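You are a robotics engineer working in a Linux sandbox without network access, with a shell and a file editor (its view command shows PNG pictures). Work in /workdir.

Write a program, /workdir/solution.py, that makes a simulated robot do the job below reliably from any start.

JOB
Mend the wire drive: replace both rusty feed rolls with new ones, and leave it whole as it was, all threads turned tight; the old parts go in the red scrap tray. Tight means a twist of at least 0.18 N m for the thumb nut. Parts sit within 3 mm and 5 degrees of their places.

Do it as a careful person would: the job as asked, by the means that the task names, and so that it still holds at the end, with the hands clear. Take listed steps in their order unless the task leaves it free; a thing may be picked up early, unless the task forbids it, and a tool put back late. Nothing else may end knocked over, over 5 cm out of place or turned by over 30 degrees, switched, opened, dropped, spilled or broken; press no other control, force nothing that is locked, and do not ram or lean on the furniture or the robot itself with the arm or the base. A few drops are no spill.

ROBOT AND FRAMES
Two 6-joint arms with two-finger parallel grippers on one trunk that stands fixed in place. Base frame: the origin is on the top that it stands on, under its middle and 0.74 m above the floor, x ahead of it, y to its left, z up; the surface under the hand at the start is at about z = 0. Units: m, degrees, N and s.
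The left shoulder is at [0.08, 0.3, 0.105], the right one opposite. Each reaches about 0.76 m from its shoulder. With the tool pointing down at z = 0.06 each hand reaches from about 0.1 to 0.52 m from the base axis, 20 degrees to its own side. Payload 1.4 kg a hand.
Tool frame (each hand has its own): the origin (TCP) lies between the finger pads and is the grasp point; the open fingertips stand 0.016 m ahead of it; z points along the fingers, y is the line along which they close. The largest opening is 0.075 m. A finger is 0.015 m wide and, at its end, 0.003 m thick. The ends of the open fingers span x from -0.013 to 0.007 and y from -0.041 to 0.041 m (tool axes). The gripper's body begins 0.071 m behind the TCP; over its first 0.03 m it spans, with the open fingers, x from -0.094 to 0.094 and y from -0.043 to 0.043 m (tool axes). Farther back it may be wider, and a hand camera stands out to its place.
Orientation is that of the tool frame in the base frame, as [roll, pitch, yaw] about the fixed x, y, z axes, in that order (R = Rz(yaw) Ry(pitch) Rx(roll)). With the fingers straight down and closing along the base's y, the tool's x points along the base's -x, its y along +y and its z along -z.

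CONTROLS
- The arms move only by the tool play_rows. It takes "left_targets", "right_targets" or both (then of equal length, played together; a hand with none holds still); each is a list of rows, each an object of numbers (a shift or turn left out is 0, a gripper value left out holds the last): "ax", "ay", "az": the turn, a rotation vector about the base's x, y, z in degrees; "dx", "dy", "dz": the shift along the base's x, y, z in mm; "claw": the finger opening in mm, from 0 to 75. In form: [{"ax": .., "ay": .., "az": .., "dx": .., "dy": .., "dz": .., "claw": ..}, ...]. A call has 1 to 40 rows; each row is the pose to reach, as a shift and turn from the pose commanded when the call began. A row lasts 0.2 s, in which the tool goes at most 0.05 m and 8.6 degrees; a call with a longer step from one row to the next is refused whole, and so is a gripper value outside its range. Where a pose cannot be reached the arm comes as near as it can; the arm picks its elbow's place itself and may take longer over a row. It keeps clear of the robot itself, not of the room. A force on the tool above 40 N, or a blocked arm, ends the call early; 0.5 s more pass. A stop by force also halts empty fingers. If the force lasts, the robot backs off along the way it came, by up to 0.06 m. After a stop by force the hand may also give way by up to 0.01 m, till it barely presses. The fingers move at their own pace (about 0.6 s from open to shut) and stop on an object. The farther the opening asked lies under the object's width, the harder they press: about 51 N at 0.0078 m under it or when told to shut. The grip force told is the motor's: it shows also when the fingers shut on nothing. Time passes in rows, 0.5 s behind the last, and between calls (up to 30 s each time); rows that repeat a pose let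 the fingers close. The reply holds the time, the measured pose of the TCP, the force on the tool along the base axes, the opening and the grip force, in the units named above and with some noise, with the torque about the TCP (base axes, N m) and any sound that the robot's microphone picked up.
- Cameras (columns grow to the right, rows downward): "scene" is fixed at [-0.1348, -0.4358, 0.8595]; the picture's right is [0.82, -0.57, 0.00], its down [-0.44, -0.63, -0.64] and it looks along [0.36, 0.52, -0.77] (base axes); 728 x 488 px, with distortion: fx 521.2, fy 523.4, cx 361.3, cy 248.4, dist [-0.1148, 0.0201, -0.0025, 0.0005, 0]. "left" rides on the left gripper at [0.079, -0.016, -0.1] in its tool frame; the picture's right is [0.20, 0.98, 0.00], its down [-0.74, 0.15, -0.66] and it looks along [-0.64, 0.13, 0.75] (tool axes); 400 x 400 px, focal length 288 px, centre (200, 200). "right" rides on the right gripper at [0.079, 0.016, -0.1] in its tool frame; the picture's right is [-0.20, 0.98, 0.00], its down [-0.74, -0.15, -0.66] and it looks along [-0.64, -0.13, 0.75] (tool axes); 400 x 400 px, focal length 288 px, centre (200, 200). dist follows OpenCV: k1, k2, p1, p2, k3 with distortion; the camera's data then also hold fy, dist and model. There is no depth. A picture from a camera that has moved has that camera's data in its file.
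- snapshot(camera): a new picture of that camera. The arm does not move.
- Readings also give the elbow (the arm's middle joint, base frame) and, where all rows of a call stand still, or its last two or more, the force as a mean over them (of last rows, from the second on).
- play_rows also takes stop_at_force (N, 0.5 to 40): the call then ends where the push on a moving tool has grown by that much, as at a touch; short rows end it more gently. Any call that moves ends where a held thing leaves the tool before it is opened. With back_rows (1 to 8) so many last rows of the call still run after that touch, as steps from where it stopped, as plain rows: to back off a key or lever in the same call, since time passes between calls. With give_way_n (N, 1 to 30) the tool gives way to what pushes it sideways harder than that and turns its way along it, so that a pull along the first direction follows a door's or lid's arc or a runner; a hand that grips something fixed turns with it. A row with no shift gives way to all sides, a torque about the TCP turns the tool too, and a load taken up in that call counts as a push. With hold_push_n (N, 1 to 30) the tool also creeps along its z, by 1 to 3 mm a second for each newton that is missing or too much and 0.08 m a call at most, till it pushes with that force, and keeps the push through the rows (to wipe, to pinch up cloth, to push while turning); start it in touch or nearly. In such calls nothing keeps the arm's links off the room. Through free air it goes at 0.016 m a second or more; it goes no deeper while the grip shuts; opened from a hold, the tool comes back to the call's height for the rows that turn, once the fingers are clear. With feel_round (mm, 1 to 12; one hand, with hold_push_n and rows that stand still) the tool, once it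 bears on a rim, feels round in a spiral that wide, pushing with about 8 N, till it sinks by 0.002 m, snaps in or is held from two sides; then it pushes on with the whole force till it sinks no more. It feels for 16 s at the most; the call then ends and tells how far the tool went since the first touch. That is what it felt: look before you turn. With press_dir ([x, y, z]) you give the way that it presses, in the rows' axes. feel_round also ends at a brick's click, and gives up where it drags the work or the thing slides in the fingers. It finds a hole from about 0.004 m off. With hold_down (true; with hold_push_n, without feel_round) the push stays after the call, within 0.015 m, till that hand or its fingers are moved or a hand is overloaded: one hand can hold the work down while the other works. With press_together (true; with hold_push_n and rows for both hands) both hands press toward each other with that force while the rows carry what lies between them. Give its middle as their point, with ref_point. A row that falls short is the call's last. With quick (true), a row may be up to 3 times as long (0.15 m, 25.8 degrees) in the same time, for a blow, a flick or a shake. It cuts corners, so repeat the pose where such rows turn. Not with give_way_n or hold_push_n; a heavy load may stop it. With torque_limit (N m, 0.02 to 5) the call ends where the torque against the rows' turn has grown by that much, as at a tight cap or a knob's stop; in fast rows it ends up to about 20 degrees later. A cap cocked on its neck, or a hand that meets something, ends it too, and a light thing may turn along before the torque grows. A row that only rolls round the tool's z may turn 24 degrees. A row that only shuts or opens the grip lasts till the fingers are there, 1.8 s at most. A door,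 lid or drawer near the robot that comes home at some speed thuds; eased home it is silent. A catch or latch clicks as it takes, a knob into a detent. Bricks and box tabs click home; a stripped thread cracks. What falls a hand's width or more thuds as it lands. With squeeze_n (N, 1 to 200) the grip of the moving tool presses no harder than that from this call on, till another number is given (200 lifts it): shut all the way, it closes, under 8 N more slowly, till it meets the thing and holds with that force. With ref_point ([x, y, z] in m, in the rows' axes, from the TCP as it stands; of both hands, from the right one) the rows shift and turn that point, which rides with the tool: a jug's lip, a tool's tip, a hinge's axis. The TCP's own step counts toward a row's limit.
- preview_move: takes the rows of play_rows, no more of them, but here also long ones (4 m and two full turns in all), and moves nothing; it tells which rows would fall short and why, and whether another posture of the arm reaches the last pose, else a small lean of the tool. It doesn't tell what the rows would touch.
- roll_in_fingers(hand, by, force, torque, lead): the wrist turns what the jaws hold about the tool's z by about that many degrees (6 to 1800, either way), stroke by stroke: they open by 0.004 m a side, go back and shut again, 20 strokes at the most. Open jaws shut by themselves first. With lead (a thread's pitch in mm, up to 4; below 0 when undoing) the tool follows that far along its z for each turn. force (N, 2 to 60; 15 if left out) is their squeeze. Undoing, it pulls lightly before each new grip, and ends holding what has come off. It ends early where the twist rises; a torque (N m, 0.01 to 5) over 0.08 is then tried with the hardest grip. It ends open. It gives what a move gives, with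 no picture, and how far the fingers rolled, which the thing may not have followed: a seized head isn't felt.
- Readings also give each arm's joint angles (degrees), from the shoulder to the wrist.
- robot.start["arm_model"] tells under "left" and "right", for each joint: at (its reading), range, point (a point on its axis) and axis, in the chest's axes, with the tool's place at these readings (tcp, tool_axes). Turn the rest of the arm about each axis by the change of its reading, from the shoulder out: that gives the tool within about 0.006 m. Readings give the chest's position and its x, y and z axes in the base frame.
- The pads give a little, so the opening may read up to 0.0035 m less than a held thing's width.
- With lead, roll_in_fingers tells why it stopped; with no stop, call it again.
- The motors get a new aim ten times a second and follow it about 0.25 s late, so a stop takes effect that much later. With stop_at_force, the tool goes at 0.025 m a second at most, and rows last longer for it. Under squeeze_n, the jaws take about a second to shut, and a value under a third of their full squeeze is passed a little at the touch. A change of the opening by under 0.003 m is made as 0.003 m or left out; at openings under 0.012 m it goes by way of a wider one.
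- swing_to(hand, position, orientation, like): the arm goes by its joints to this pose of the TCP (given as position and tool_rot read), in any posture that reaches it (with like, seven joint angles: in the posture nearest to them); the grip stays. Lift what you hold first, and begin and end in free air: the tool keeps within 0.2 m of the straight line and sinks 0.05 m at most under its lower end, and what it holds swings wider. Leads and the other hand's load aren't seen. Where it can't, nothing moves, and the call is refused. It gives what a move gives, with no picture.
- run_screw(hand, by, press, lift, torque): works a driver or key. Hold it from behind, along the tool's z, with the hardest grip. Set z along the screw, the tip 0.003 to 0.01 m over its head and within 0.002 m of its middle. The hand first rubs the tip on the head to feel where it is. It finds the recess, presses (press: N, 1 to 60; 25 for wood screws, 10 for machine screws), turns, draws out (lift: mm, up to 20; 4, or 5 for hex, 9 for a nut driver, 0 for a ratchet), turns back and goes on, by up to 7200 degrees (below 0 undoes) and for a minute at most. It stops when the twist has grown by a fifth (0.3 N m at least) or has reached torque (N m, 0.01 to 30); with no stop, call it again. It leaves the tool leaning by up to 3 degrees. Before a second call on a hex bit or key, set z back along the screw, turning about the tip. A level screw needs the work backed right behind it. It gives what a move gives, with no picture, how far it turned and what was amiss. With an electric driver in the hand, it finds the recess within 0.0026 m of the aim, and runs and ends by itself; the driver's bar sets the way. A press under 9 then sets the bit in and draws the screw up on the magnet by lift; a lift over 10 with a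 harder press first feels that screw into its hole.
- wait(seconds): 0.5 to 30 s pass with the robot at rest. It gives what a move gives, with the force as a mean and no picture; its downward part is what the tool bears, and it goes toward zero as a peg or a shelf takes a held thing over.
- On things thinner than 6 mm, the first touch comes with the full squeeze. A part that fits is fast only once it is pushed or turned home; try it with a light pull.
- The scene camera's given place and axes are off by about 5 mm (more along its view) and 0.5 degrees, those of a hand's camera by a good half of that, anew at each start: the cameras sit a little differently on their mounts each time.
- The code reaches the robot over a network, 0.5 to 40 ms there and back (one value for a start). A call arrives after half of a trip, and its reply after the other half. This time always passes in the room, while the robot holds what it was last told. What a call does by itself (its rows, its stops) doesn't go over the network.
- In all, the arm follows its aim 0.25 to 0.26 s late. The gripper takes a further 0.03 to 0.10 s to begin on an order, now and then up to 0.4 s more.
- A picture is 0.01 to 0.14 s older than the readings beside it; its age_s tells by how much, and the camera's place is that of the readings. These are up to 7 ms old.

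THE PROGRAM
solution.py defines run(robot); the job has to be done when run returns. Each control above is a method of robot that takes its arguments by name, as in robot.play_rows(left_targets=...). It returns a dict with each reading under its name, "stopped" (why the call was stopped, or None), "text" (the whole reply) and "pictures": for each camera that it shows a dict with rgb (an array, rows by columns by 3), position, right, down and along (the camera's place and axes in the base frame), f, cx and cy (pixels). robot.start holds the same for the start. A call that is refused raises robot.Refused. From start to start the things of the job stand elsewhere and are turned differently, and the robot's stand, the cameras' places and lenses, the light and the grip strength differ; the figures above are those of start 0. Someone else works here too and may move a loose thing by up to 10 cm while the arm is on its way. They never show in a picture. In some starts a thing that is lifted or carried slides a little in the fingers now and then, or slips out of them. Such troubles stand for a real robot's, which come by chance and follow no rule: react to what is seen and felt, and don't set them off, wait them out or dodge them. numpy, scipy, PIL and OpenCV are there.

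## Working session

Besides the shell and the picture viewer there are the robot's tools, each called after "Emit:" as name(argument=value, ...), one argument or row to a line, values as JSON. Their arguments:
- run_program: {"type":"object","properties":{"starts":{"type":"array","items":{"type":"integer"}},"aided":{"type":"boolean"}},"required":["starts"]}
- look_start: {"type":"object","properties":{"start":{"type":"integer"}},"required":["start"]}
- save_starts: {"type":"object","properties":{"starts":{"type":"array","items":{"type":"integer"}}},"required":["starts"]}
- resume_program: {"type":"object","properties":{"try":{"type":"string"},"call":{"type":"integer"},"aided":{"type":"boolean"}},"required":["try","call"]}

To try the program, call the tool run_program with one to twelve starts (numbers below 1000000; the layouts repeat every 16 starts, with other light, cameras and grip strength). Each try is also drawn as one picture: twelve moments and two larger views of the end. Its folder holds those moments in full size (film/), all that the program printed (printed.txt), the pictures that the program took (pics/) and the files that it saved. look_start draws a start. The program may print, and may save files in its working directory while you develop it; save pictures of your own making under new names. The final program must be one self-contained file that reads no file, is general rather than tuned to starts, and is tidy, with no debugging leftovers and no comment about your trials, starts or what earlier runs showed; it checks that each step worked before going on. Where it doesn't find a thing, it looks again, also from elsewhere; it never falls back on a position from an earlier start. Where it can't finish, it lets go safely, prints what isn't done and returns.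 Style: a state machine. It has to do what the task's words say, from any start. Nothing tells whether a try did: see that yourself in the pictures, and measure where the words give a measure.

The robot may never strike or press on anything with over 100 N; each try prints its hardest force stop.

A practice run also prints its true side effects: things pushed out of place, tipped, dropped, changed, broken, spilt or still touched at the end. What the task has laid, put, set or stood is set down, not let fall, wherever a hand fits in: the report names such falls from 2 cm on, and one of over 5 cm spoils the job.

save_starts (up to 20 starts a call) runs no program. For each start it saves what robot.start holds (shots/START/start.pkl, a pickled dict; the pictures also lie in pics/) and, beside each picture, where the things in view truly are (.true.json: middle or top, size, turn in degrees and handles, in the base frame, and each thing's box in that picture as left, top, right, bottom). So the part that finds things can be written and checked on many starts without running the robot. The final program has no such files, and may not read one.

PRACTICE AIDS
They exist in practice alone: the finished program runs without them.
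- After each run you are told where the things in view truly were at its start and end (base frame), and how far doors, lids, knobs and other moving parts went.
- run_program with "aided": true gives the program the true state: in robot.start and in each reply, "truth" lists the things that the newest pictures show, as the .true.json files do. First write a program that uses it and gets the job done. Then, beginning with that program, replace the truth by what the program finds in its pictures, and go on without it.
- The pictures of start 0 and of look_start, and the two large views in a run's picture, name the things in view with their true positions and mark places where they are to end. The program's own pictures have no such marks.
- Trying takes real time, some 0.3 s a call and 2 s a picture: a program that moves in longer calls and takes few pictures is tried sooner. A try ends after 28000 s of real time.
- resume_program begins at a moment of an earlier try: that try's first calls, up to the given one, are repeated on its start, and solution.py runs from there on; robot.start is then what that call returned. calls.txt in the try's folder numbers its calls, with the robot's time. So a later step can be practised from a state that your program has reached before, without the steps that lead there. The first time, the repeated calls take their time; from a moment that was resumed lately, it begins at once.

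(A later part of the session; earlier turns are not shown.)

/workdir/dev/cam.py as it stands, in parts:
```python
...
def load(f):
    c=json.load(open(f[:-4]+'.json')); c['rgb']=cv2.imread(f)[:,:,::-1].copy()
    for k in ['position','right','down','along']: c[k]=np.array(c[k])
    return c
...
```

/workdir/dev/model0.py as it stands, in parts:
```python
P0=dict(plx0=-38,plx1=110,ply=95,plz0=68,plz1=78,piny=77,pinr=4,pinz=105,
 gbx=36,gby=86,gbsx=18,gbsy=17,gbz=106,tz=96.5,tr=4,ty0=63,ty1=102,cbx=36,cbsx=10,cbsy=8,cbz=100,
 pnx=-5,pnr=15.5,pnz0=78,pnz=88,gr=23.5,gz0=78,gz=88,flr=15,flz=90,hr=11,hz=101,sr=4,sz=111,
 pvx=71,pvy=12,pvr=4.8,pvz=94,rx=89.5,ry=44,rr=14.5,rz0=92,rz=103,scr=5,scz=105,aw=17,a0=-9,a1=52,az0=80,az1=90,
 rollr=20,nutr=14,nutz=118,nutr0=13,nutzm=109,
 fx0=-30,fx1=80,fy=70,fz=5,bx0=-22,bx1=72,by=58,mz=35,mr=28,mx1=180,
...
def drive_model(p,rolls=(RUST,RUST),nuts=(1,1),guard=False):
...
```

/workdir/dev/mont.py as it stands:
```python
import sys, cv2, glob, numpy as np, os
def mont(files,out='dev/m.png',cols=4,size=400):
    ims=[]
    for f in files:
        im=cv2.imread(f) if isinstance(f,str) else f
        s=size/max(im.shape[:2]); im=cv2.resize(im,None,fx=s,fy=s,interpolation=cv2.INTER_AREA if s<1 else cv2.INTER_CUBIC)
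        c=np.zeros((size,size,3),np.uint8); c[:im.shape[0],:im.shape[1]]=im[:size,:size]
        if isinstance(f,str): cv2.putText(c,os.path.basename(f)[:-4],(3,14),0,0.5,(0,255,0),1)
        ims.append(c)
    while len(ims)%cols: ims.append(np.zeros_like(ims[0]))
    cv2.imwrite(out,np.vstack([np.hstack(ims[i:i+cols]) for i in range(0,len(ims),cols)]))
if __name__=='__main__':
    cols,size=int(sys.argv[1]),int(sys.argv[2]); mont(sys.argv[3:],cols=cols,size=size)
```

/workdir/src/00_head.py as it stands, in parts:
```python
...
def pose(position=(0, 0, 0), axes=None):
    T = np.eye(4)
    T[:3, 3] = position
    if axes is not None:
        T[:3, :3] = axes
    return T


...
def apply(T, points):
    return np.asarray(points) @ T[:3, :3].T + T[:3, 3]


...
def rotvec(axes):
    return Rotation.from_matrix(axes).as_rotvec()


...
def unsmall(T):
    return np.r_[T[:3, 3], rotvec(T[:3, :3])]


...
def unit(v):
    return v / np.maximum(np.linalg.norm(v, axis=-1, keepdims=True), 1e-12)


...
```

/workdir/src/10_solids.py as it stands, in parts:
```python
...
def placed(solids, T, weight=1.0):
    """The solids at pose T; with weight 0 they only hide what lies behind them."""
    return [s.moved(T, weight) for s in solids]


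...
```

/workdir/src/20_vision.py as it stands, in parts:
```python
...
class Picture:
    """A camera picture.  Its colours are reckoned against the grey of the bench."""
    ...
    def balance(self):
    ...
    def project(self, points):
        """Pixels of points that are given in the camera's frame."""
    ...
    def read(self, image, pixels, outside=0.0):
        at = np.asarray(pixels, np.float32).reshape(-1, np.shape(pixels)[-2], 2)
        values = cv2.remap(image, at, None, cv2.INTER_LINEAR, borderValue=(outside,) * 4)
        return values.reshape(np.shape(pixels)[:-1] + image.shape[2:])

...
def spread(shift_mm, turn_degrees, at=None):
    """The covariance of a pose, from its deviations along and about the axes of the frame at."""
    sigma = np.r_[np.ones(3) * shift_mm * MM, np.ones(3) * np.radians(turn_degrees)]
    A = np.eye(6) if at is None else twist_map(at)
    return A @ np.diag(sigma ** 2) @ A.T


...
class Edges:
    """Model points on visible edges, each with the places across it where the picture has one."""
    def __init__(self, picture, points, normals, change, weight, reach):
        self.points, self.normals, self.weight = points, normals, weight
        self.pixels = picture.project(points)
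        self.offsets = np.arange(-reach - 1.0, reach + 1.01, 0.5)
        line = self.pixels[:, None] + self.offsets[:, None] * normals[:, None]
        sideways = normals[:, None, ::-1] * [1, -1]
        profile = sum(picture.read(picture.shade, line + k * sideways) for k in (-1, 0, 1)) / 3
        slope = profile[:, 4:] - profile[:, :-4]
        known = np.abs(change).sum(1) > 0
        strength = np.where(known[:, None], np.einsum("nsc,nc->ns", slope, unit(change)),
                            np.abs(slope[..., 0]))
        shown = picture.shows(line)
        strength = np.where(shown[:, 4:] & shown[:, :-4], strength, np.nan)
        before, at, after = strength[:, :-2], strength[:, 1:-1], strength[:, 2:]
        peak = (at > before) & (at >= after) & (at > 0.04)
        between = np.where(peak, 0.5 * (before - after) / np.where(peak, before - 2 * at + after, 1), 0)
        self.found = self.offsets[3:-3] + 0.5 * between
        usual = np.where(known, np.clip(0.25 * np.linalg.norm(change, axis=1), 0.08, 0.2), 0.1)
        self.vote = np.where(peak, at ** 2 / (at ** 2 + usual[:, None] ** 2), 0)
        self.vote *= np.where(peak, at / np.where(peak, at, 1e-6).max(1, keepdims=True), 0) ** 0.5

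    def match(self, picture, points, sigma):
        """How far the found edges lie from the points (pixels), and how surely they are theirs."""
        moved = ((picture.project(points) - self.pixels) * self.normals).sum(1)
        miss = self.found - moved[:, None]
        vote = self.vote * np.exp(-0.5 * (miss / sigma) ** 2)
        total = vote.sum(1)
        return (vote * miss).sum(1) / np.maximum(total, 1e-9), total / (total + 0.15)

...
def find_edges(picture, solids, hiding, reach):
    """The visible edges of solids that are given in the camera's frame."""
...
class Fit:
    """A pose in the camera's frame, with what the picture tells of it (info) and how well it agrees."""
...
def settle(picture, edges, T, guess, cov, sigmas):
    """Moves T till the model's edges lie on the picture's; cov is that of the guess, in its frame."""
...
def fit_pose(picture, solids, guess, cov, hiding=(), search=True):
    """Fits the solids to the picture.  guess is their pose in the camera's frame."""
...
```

View /workdir/dev/m.png

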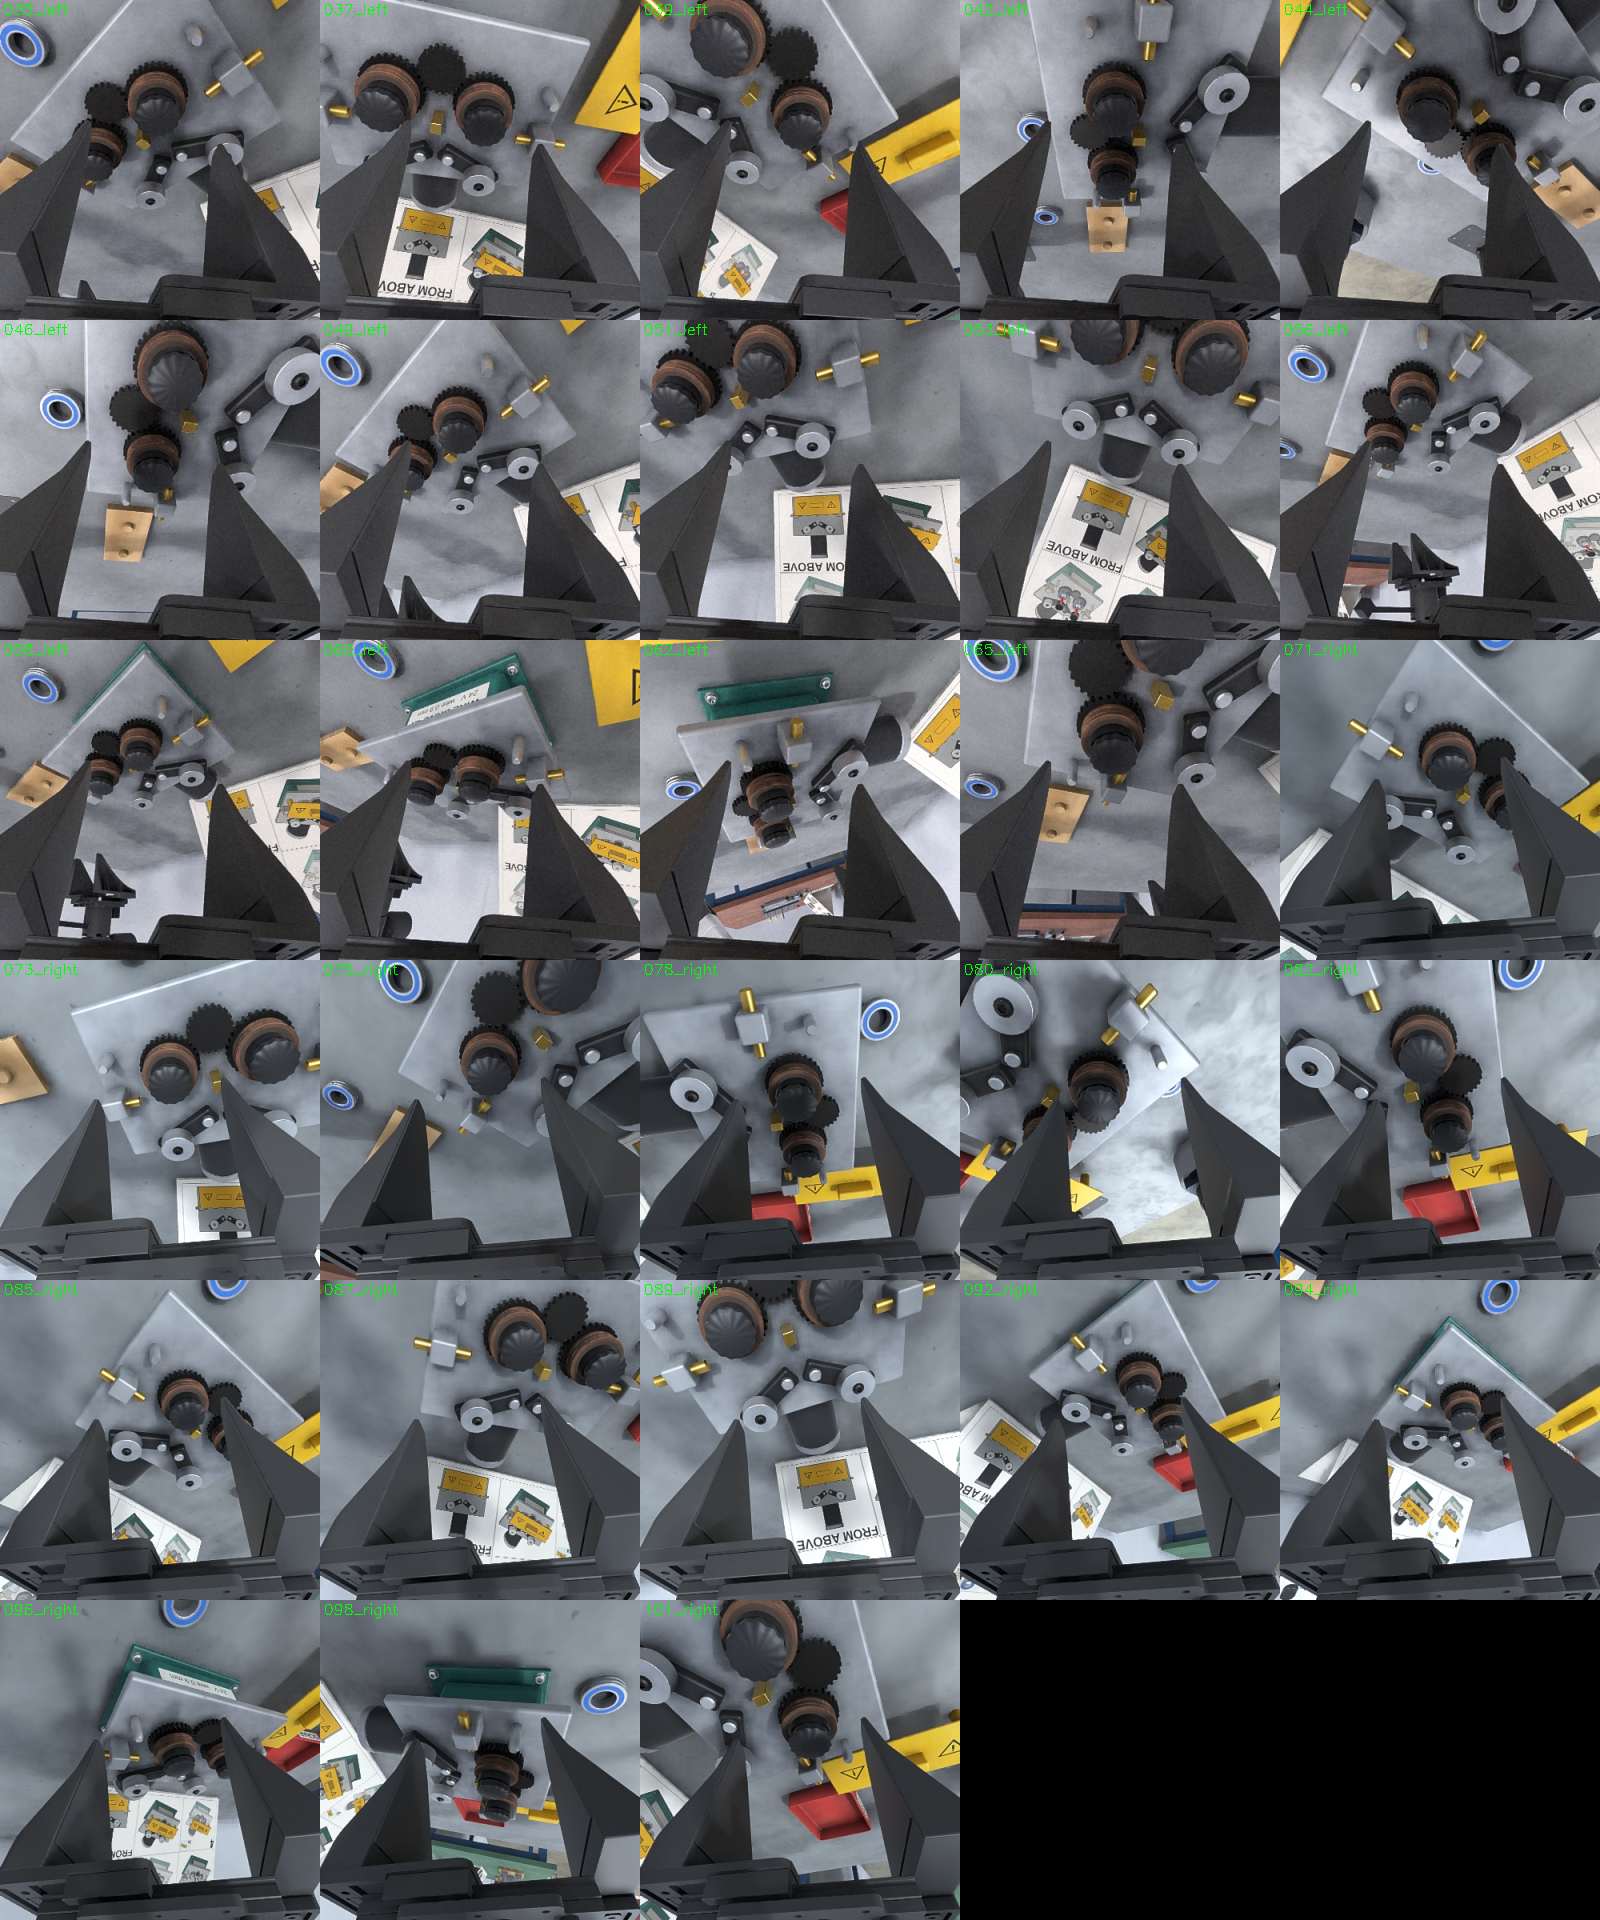

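```bash
cd /workdir; cat > src/30_hand.py <<'EOF'
# ---------------------------------------------------------------------------
# The gripper, as its own camera sees it
# ---------------------------------------------------------------------------

# Outline of a finger in the tool frame (mm; y from the finger's inner face outward).
FINGER = np.array([[-46.94, 2.01, -32.0], [-17.94, 0.19, 1.15], [-4.6, 0.0, 14.95],
                   [6.06, 1.78, 19.64], [6.01, 7.71, -12.46], [6.48, 17.9, -38.0]])
FINGER_SAMPLES = (20, 5, 2, 9, 14)
FINGER_ROOT = np.array([[7.0, 33.0, -66.0], [7.0, 0.0, -71.0], [-60.0, 0.0, -71.0], [-60.0, 1.0, -47.0]])
BODY_EDGE = np.array([[-20.0, 150.0, -58.0], [-20.0, -150.0, -58.0]])


def nominal_mount(side):
    """The hand camera's pose in the tool frame, as drawn."""
    s = 1 if side == "left" else -1
    axes = [[s * 0.203, -0.7385, -0.643], [0.9792, s * 0.153, s * 0.1333], [0.0, -0.6567, 0.7542]]
    return pose([0.0787, -s * 0.0164, -0.1003], Rotation.from_matrix(axes).as_matrix())


def finger_points(outline, sign, opening):
    return outline * [1, sign, 1] * MM + [0, sign * opening / 2, 0]


def measure_mount(picture, side, opening):
    """The camera's true pose in the tool frame, from the outlines of the open fingers."""
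    points, tangents = [], []
    for sign in (1, -1):
        corners = finger_points(FINGER, sign, opening)
        for a, b, n in zip(corners, corners[1:], FINGER_SAMPLES):
            points.append(a + np.outer((np.arange(n) + 0.8) / (n + 0.6), b - a))
            tangents.append(np.tile(unit(b - a) * sign, (n, 1)))
    points, tangents = np.vstack(points), np.vstack(tangents)
    guess, cov = inv(nominal_mount(side)), spread(2.5, 0.4, nominal_mount(side))
    fit = Fit(guess)
    for reach, sigmas in ((24, (12, 10, 8, 6, 5, 4)), (10, (4, 3, 3, 2)), (6, (1.5, 1, 1))):
        seen = apply(fit.T, points)
        along = picture.project(seen + 1e-4 * tangents @ fit.T[:3, :3].T) - picture.project(seen)
        edges = Edges(picture, seen, unit(along)[:, ::-1] * [1, -1], np.tile([0.5, 0, 0], (len(seen), 1)),
                      np.ones(len(seen)), reach)
        fit = settle(picture, edges, fit.T, guess, cov, sigmas)
    return inv(fit.T), fit.agreement


def mask_gripper(picture, mount, opening):
    """Takes the pixels that show the gripper itself out of the picture."""
    covered = np.zeros(picture.free.shape, np.uint8)

    def pixels(points):
        return picture.project(apply(inv(mount), points))

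    shapes = [pixels(finger_points(np.vstack([FINGER, FINGER_ROOT]), sign, opening)) for sign in (1, -1)]
    edge = pixels(BODY_EDGE * MM)
    shapes.append(np.vstack([edge, edge[::-1] + [0, 400]]))
    for shape in shapes:
        cv2.fillPoly(covered, [np.round(shape).astype(np.int32)], 1)
    picture.free = cv2.dilate(covered, np.ones((7, 7), np.uint8)) == 0
    picture.balance()


EOF
sed -i 's/        self.points, self.normals, self.weight = points, normals, weight/        self.points, self.normals, self.weight = points, normals, weight\n        self.alike = ~change.any(1)/' src/20_vision.py
cat > dev/lib.py <<'EOF'
import pickle,sys,glob,time,os
for f in sorted(glob.glob('/workdir/src/[0-3]*.py')): exec(compile(open(f).read(),f,'exec'))
np.set_printoptions(precision=2,suppress=True,linewidth=200)
exec(open('/workdir/dev/mont.py').read().split("if __name__")[0])
def reading(r,side): return pose(r[side+'_position'],Rotation.from_euler('xyz',r[side+'_tool_rot'],degrees=True).as_matrix())
def shots(run):
    L=pickle.load(open(f'/workdir/runs/{run}/log.pkl','rb')); out=[]
    for tag,r,k in L:
        if 'left_position' in r: last=r
        if tag=='snap' and k['side']!='scene': out.append((k['side'],r,last))
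    return out
def mmdeg(v): return np.array(v)*np.r_[[1e3]*3,[57.296]*3]
def bgr(pic,s=2): return cv2.resize(pic.rgb[...,::-1].astype(np.uint8),None,fx=s,fy=s,interpolation=cv2.INTER_CUBIC)
EOF
cat > dev/t1.py <<'EOF'
exec(open('dev/lib.py').read())
ims=[]
for run in ['011_start0','011_start3']:
    S=shots(run); M={}
    for side,r,last in S:
        if side not in M: M[side],ag=measure_mount(Picture(r['pictures'][side]),side,last[side+'_width']); print(side,mmdeg(unsmall(inv(nominal_mount(side))@M[side])),ag)
    for side,r,last in S:
        if sum(1 for s,_ in ims if s==(run,side))>=3: continue
        pic=Picture(r['pictures'][side]); mask_gripper(pic,M[side],last[side+'_width'])
        im=bgr(pic,1); im=(255*(im/255.)**0.6).astype(np.uint8); im[cv2.Canny(pic.free.astype(np.uint8)*255,10,10)>0]=(0,0,255); ims.append(((run,side),im))
mont([i for _,i in ims],cols=3,size=400)
EOF
python3 dev/t1.py
```

```text
left [ 2.42 -3.43  2.1   0.07  0.16 -0.12] 0.7704928831178635
right [ 0.34 -0.39 -2.76  0.04  0.06  0.05] 0.8203406309146267
left [-1.6   1.78  1.23 -0.11 -0.13 -0.16] 0.844736746008377
right [-0.88  3.52  3.01 -0.23 -0.13 -0.03] 0.777300417197698
```

View /workdir/dev/m.png

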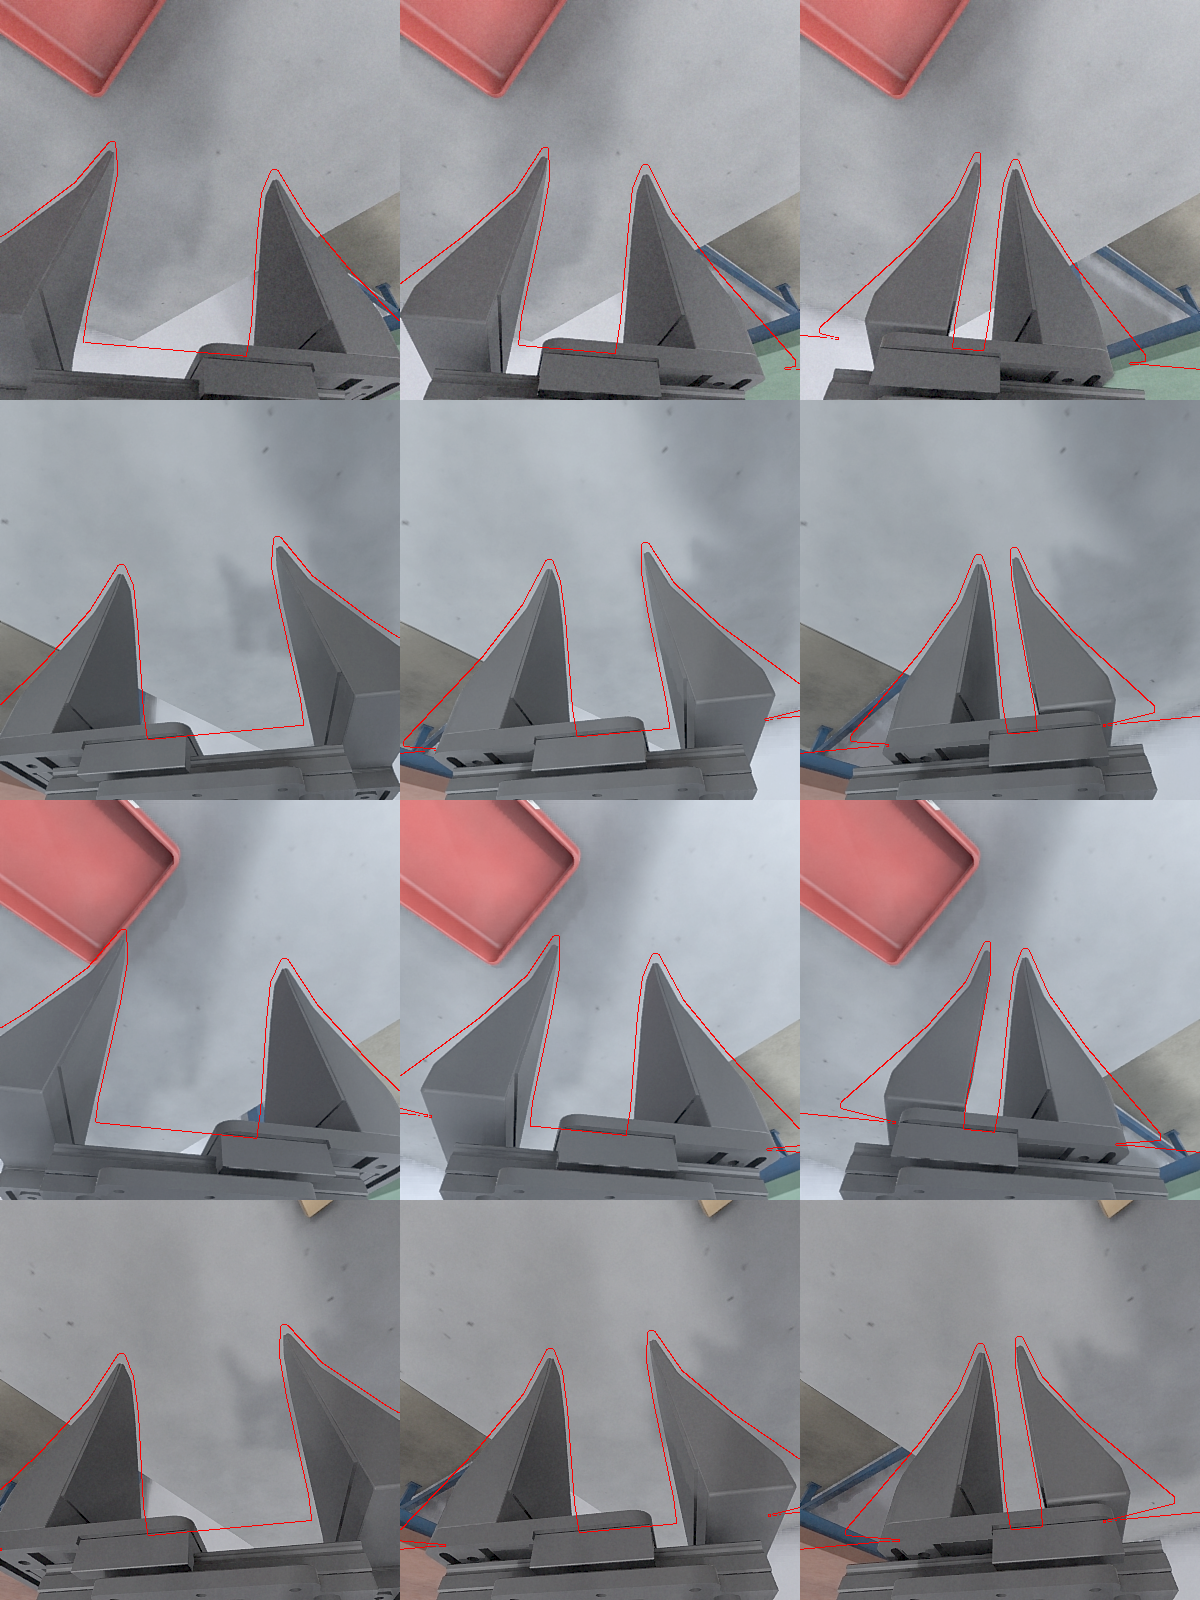

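```bash
cd /workdir; python3 - <<'EOF'
s=open('src/30_hand.py').read()
s=s.replace('''FINGER_ROOT = np.array([[7.0, 33.0, -66.0], [7.0, 0.0, -71.0], [-60.0, 0.0, -71.0], [-60.0, 1.0, -47.0]])
BODY_EDGE = np.array([[-20.0, 150.0, -58.0], [-20.0, -150.0, -58.0]])''','''FINGER_SHADOW = np.array([[-60.0, 1.0, -47.0], [-17.9, 0.2, 1.2], [-4.6, 0.0, 15.0], [5.0, 1.8, 17.0],
                          [6.0, 7.7, -12.5], [7.0, 33.0, -60.0], [-60.0, 33.0, -71.0]])
BODY_EDGE = np.array([[-20.0, 150.0, -51.0], [-20.0, -150.0, -51.0]])''')
s=s.replace("np.vstack([FINGER, FINGER_ROOT])","FINGER_SHADOW")
open('src/30_hand.py','w').write(s)
EOF
cat >> dev/lib.py <<'EOF'
def overlay(pic,solids,T,hiding=(),s=2,e=None):
    im=bgr(pic,s); im=(255*(im/255.)**0.7).astype(np.uint8)
    if e is None: e=find_edges(pic,placed(solids,T),hiding,4)
    if e is None: return im
    sure=e.match(pic,e.points,1.0)[1]
    for u,q,a in zip(e.pixels,sure,e.alike):
        cv2.circle(im,tuple(np.round(((u+0.5)*s-0.5)*4).astype(int)),4,((0,255,0) if q>0.5 else (0,0,255)) if not a else ((255,255,0) if q>0.5 else (255,0,255)),-1,cv2.LINE_AA,2)
    return im
EOF
cat > dev/t2.py <<'EOF'
exec(open('dev/lib.py').read()); exec(open('dev/model0.py').read())
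S=shots('011_start0'); M={}
for side,r,last in S:
    if side not in M: M[side],ag=measure_mount(Picture(r['pictures'][side]),side,last[side+'_width'])
D=pose([0.238,0,0]); ims=[]
for side,r,last in shots('004_start0'):
    pic=Picture(r['pictures'][side]); mask_gripper(pic,M[side],last[side+'_width'])
    tool=reading(last,side); cam=tool@M[side]; G=inv(cam)@D
    cov=spread(6,3,inv(D)@tool)
    t=time.time(); f=fit_pose(pic,drive_model(P0),G,cov); t=time.time()-t
    true=D@inv(f.T)@inv(M[side])
    print(side,'%.2f %.0f %.2fs'%(f.agreement,f.count,t),(true[:3,3]-tool[:3,3])*1e3,np.degrees(rotvec(true[:3,:3]@tool[:3,:3].T)))
    ims.append(overlay(pic,drive_model(P0),f.T))
mont(ims[:3]+ims[9:12]+ims[14:17],cols=3,size=640)
EOF
python3 dev/t2.py
```

```text
left 0.59 222 0.29s [ 0.08 -4.78 -0.15] [-0.04 -1.7  -0.89]
left 0.61 280 0.29s [-1.22 -4.92 -1.54] [ 0.17 -1.58 -0.42]
left 0.55 248 0.28s [-1.95 -5.1  -0.92] [ 0.63 -1.51 -0.61]
left 0.57 247 0.27s [ 0.52 -6.23 -0.72] [ 0.11 -0.78 -0.45]
left 0.51 230 0.28s [-1.99 -5.61 -0.07] [-0.85 -1.65 -0.01]
left 0.58 288 0.26s [-2.15 -6.97 -1.04] [-0.44 -1.1  -0.76]
left 0.62 215 0.25s [-1.4  -5.03  0.12] [-0.11 -1.42 -1.14]
left 0.62 266 0.25s [-0.24 -5.79  0.31] [ 1.17 -1.23 -0.66]
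left 0.59 239 0.26s [ 0.24 -3.81 -0.68] [ 0.2  -1.75 -0.02]
left 0.64 229 0.26s [-0.2  -4.33  1.28] [-0.39 -1.82 -0.37]
left 0.63 214 0.26s [-0.03 -2.84  6.33] [ 0.26 -0.37 -1.39]
left 0.55 164 0.28s [-5.93  0.57  5.82] [ 0.3  -1.4  -0.43]
left 0.58 210 0.28s [-2.31 -2.58  2.17] [-0.71 -1.77 -0.47]
left 0.54 220 0.26s [-2.12 -5.48 -0.53] [-0.35 -1.78 -0.35]
right 0.59 194 0.25s [-1.82 -9.93 -1.37] [-1.49  4.47 -3.44]
right 0.63 241 0.28s [-0.95 -6.58 -1.52] [-1.66  4.37 -4.2 ]
right 0.61 226 0.27s [ 1.14 -7.21 -1.85] [-1.45  4.64 -3.77]
right 0.60 217 0.27s [ -0.82 -13.53  -4.53] [-2.92  4.92 -4.23]
right 0.43 177 0.27s [ -0.34 -15.95  -8.63] [-1.55  4.29 -4.26]
right 0.59 247 0.28s [ -0.54 -12.    -5.1 ] [-3.04  4.66 -3.94]
right 0.64 203 0.25s [ -2.87 -10.2   -1.74] [-1.1   4.98 -3.14]
right 0.64 259 0.26s [-1.7  -5.87 -1.75] [-2.18  5.51 -3.45]
right 0.61 251 0.27s [ 0.06 -8.14 -4.11] [-0.66  5.02 -3.29]
right 0.66 210 0.25s [ -2.38 -10.52  -5.26] [-0.83  5.01 -3.1 ]
right 0.63 201 0.27s [ -2.73 -11.6    1.72] [-1.29  6.47 -2.13]
right 0.54 156 0.28s [ -6.14 -14.22  -2.87] [-0.99  5.19 -2.35]
right 0.57 182 0.30s [ -4.05 -13.89 -10.6 ] [ 0.06  5.04 -1.87]
right 0.56 244 0.28s [ -0.32 -13.87  -7.7 ] [-2.42  4.83 -3.58]
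```

View /workdir/dev/m.png

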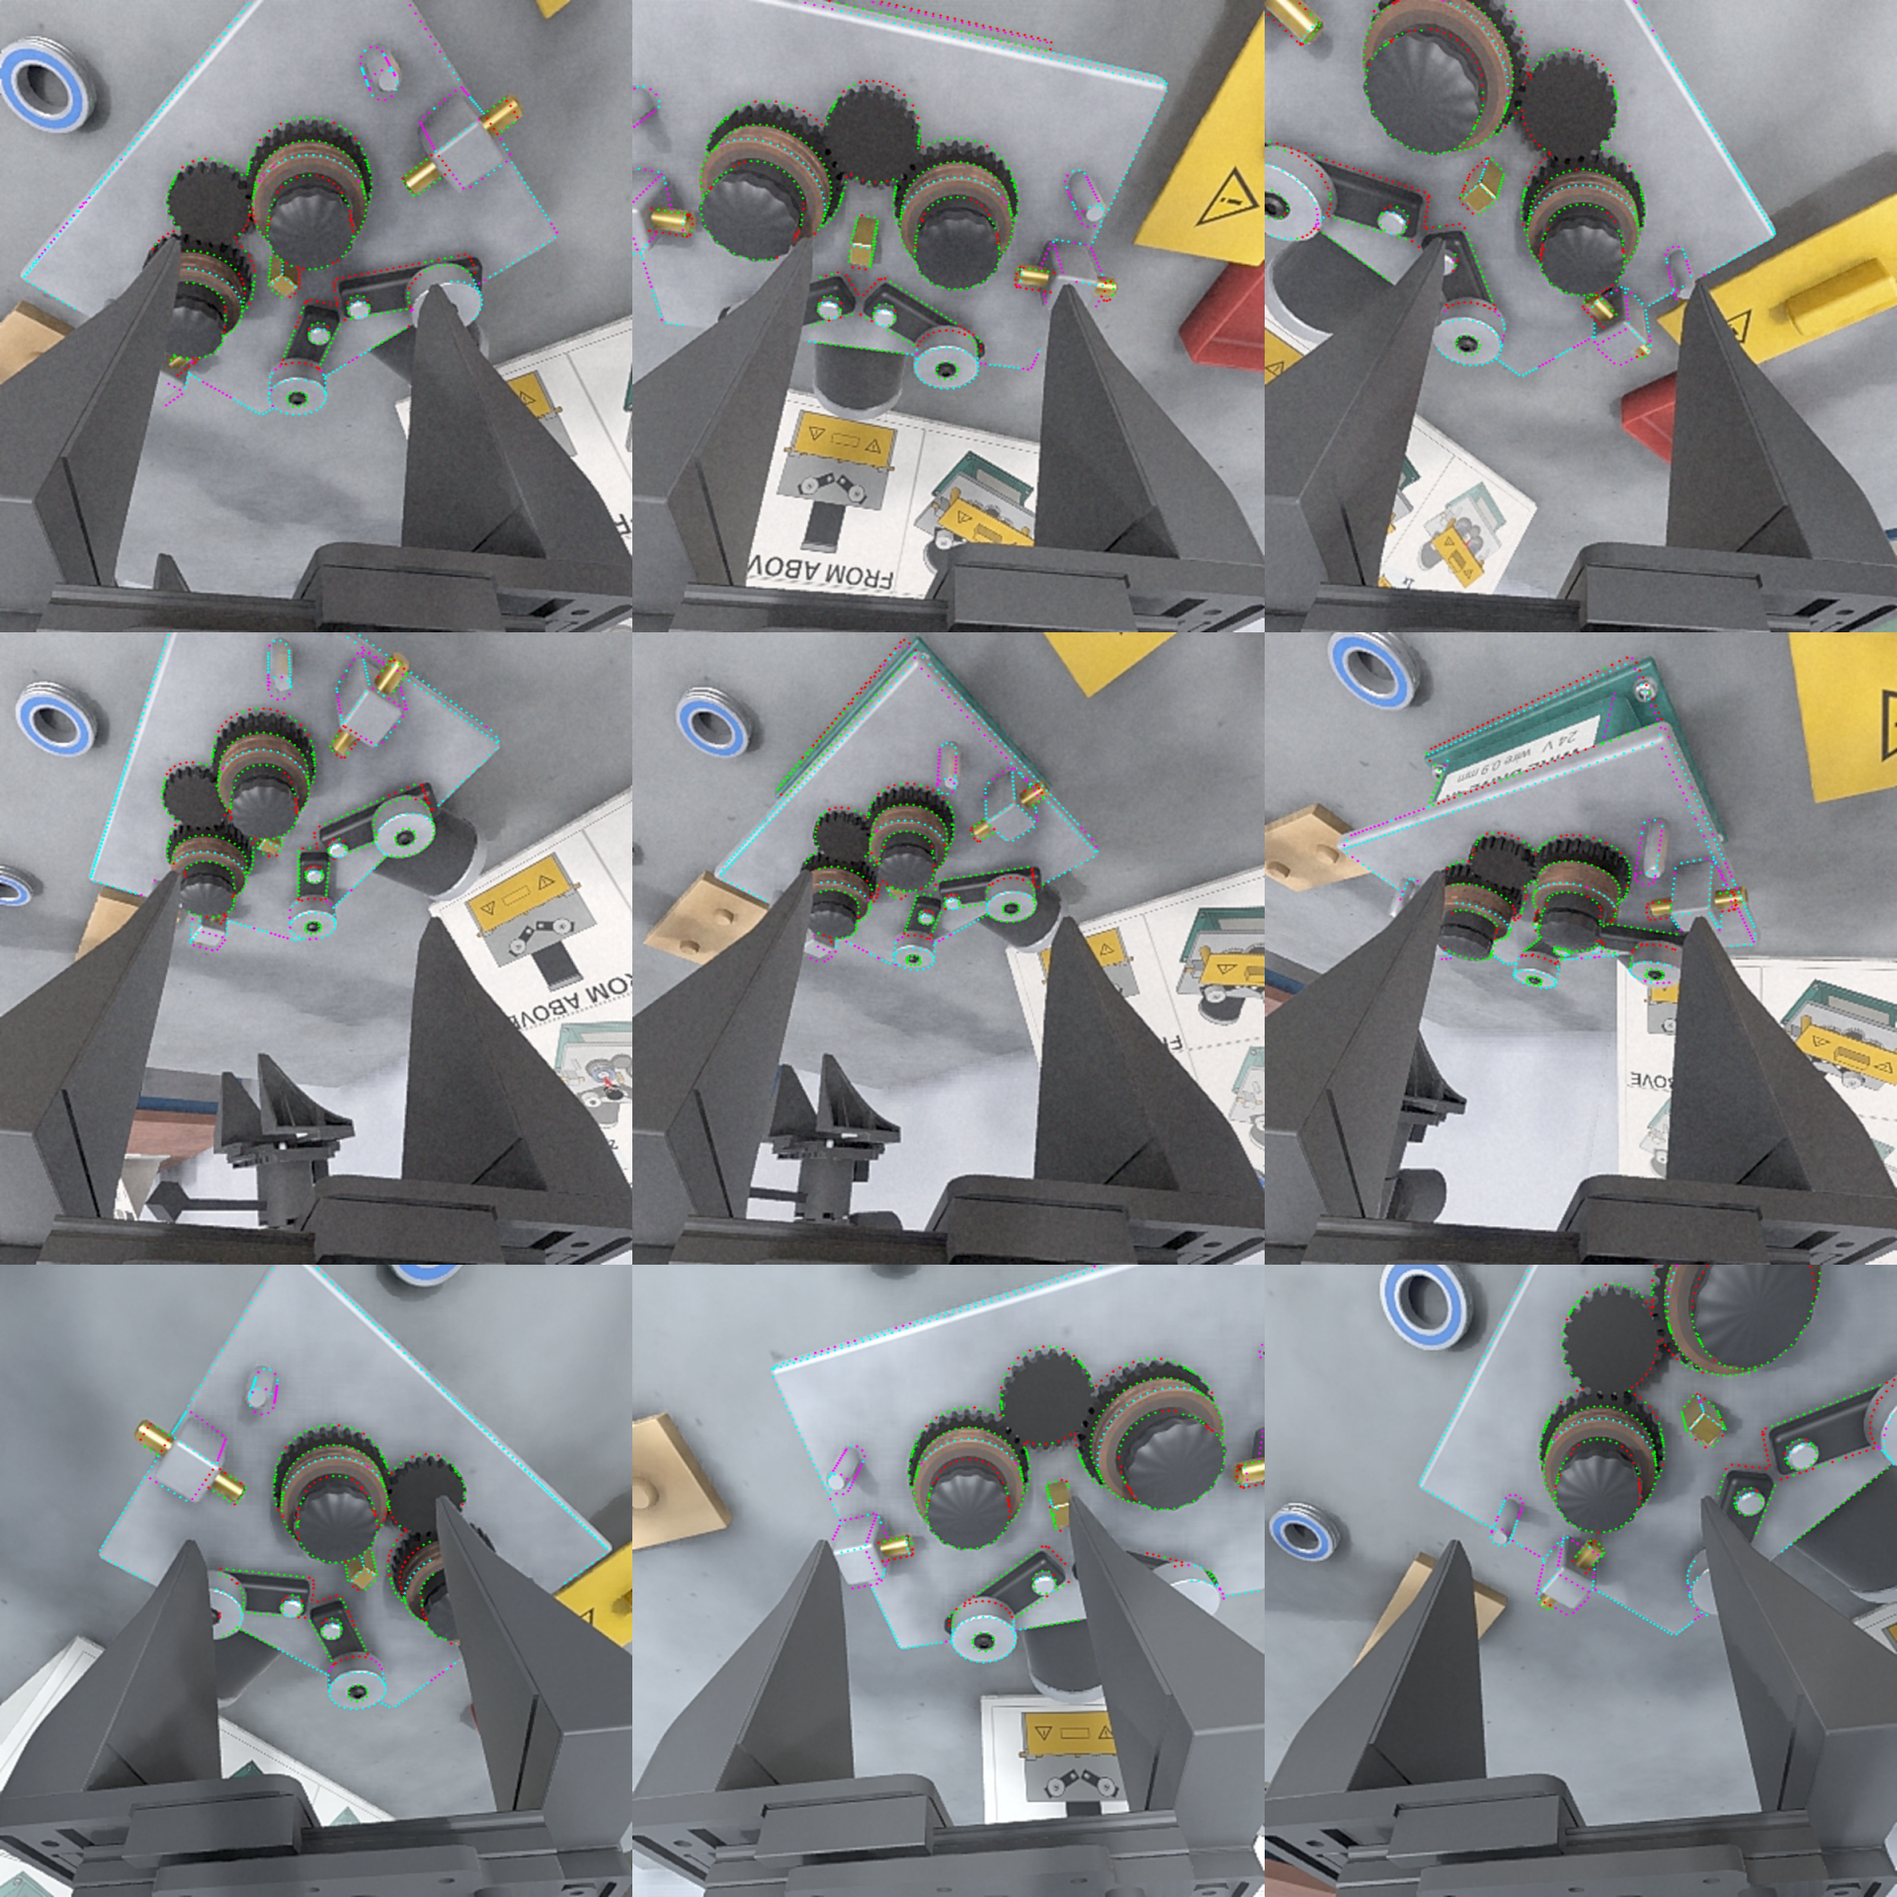

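```bash
cd /workdir; ls runs/007_start0/pics runs/008_start0/pics runs/003_start0/pics runs/002_start0/pics| grep -v json | tr '\n' ' '; python3 - <<'EOF'
exec(open('dev/lib.py').read())
def c(f,x,y,r=70):
    im=cv2.imread(f); im=cv2.copyMakeBorder(im,r,r,r,r,0)[y:y+2*r,x:x+2*r]
    return (255*(cv2.resize(im,None,fx=4,fy=4,interpolation=cv2.INTER_CUBIC)/255.)**0.55).astype(np.uint8)
fs=sorted(glob.glob('runs/008_start0/pics/*.png'))
mont([c('runs/004_start0/pics/060_left.png',180,170),c('runs/004_start0/pics/062_left.png',165,200),c('runs/004_start0/pics/098_right.png',225,150)]+fs[3:],cols=4,size=480)
EOF
```

```text
runs/002_start0/pics: 000_left.png 000_right.png 000_scene.png 002_right.png 004_right.png 006_right.png 009_right.png 011_right.png 013_right.png 016_right.png 018_right.png 020_right.png 023_right.png 026_left.png 029_left.png 031_left.png 032_scene.png  runs/003_start0/pics: 000_left.png 000_right.png 000_scene.png 003_left.png 006_left.png 008_left.png 018_left.png 020_left.png 022_left.png 024_left.png 027_left.png 029_left.png 031_left.png 032_scene.png  runs/007_start0/pics: 143_left.png 145_left.png 147_left.png 150_left.png 152_left.png 154_left.png 156_left.png 158_left.png 160_left.png 162_left.png 165_left.png 167_left.png 169_left.png 171_left.png 173_left.png 175_left.png 177_left.png  runs/008_start0/pics: 180_left.png 182_left.png 191_left.png 193_left.png 195_left.png 198_left.png 200_left.png 202_left.png 204_left.png 206_left.png 209_left.png 211_left.png 213_left.png 215_left.png 
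```

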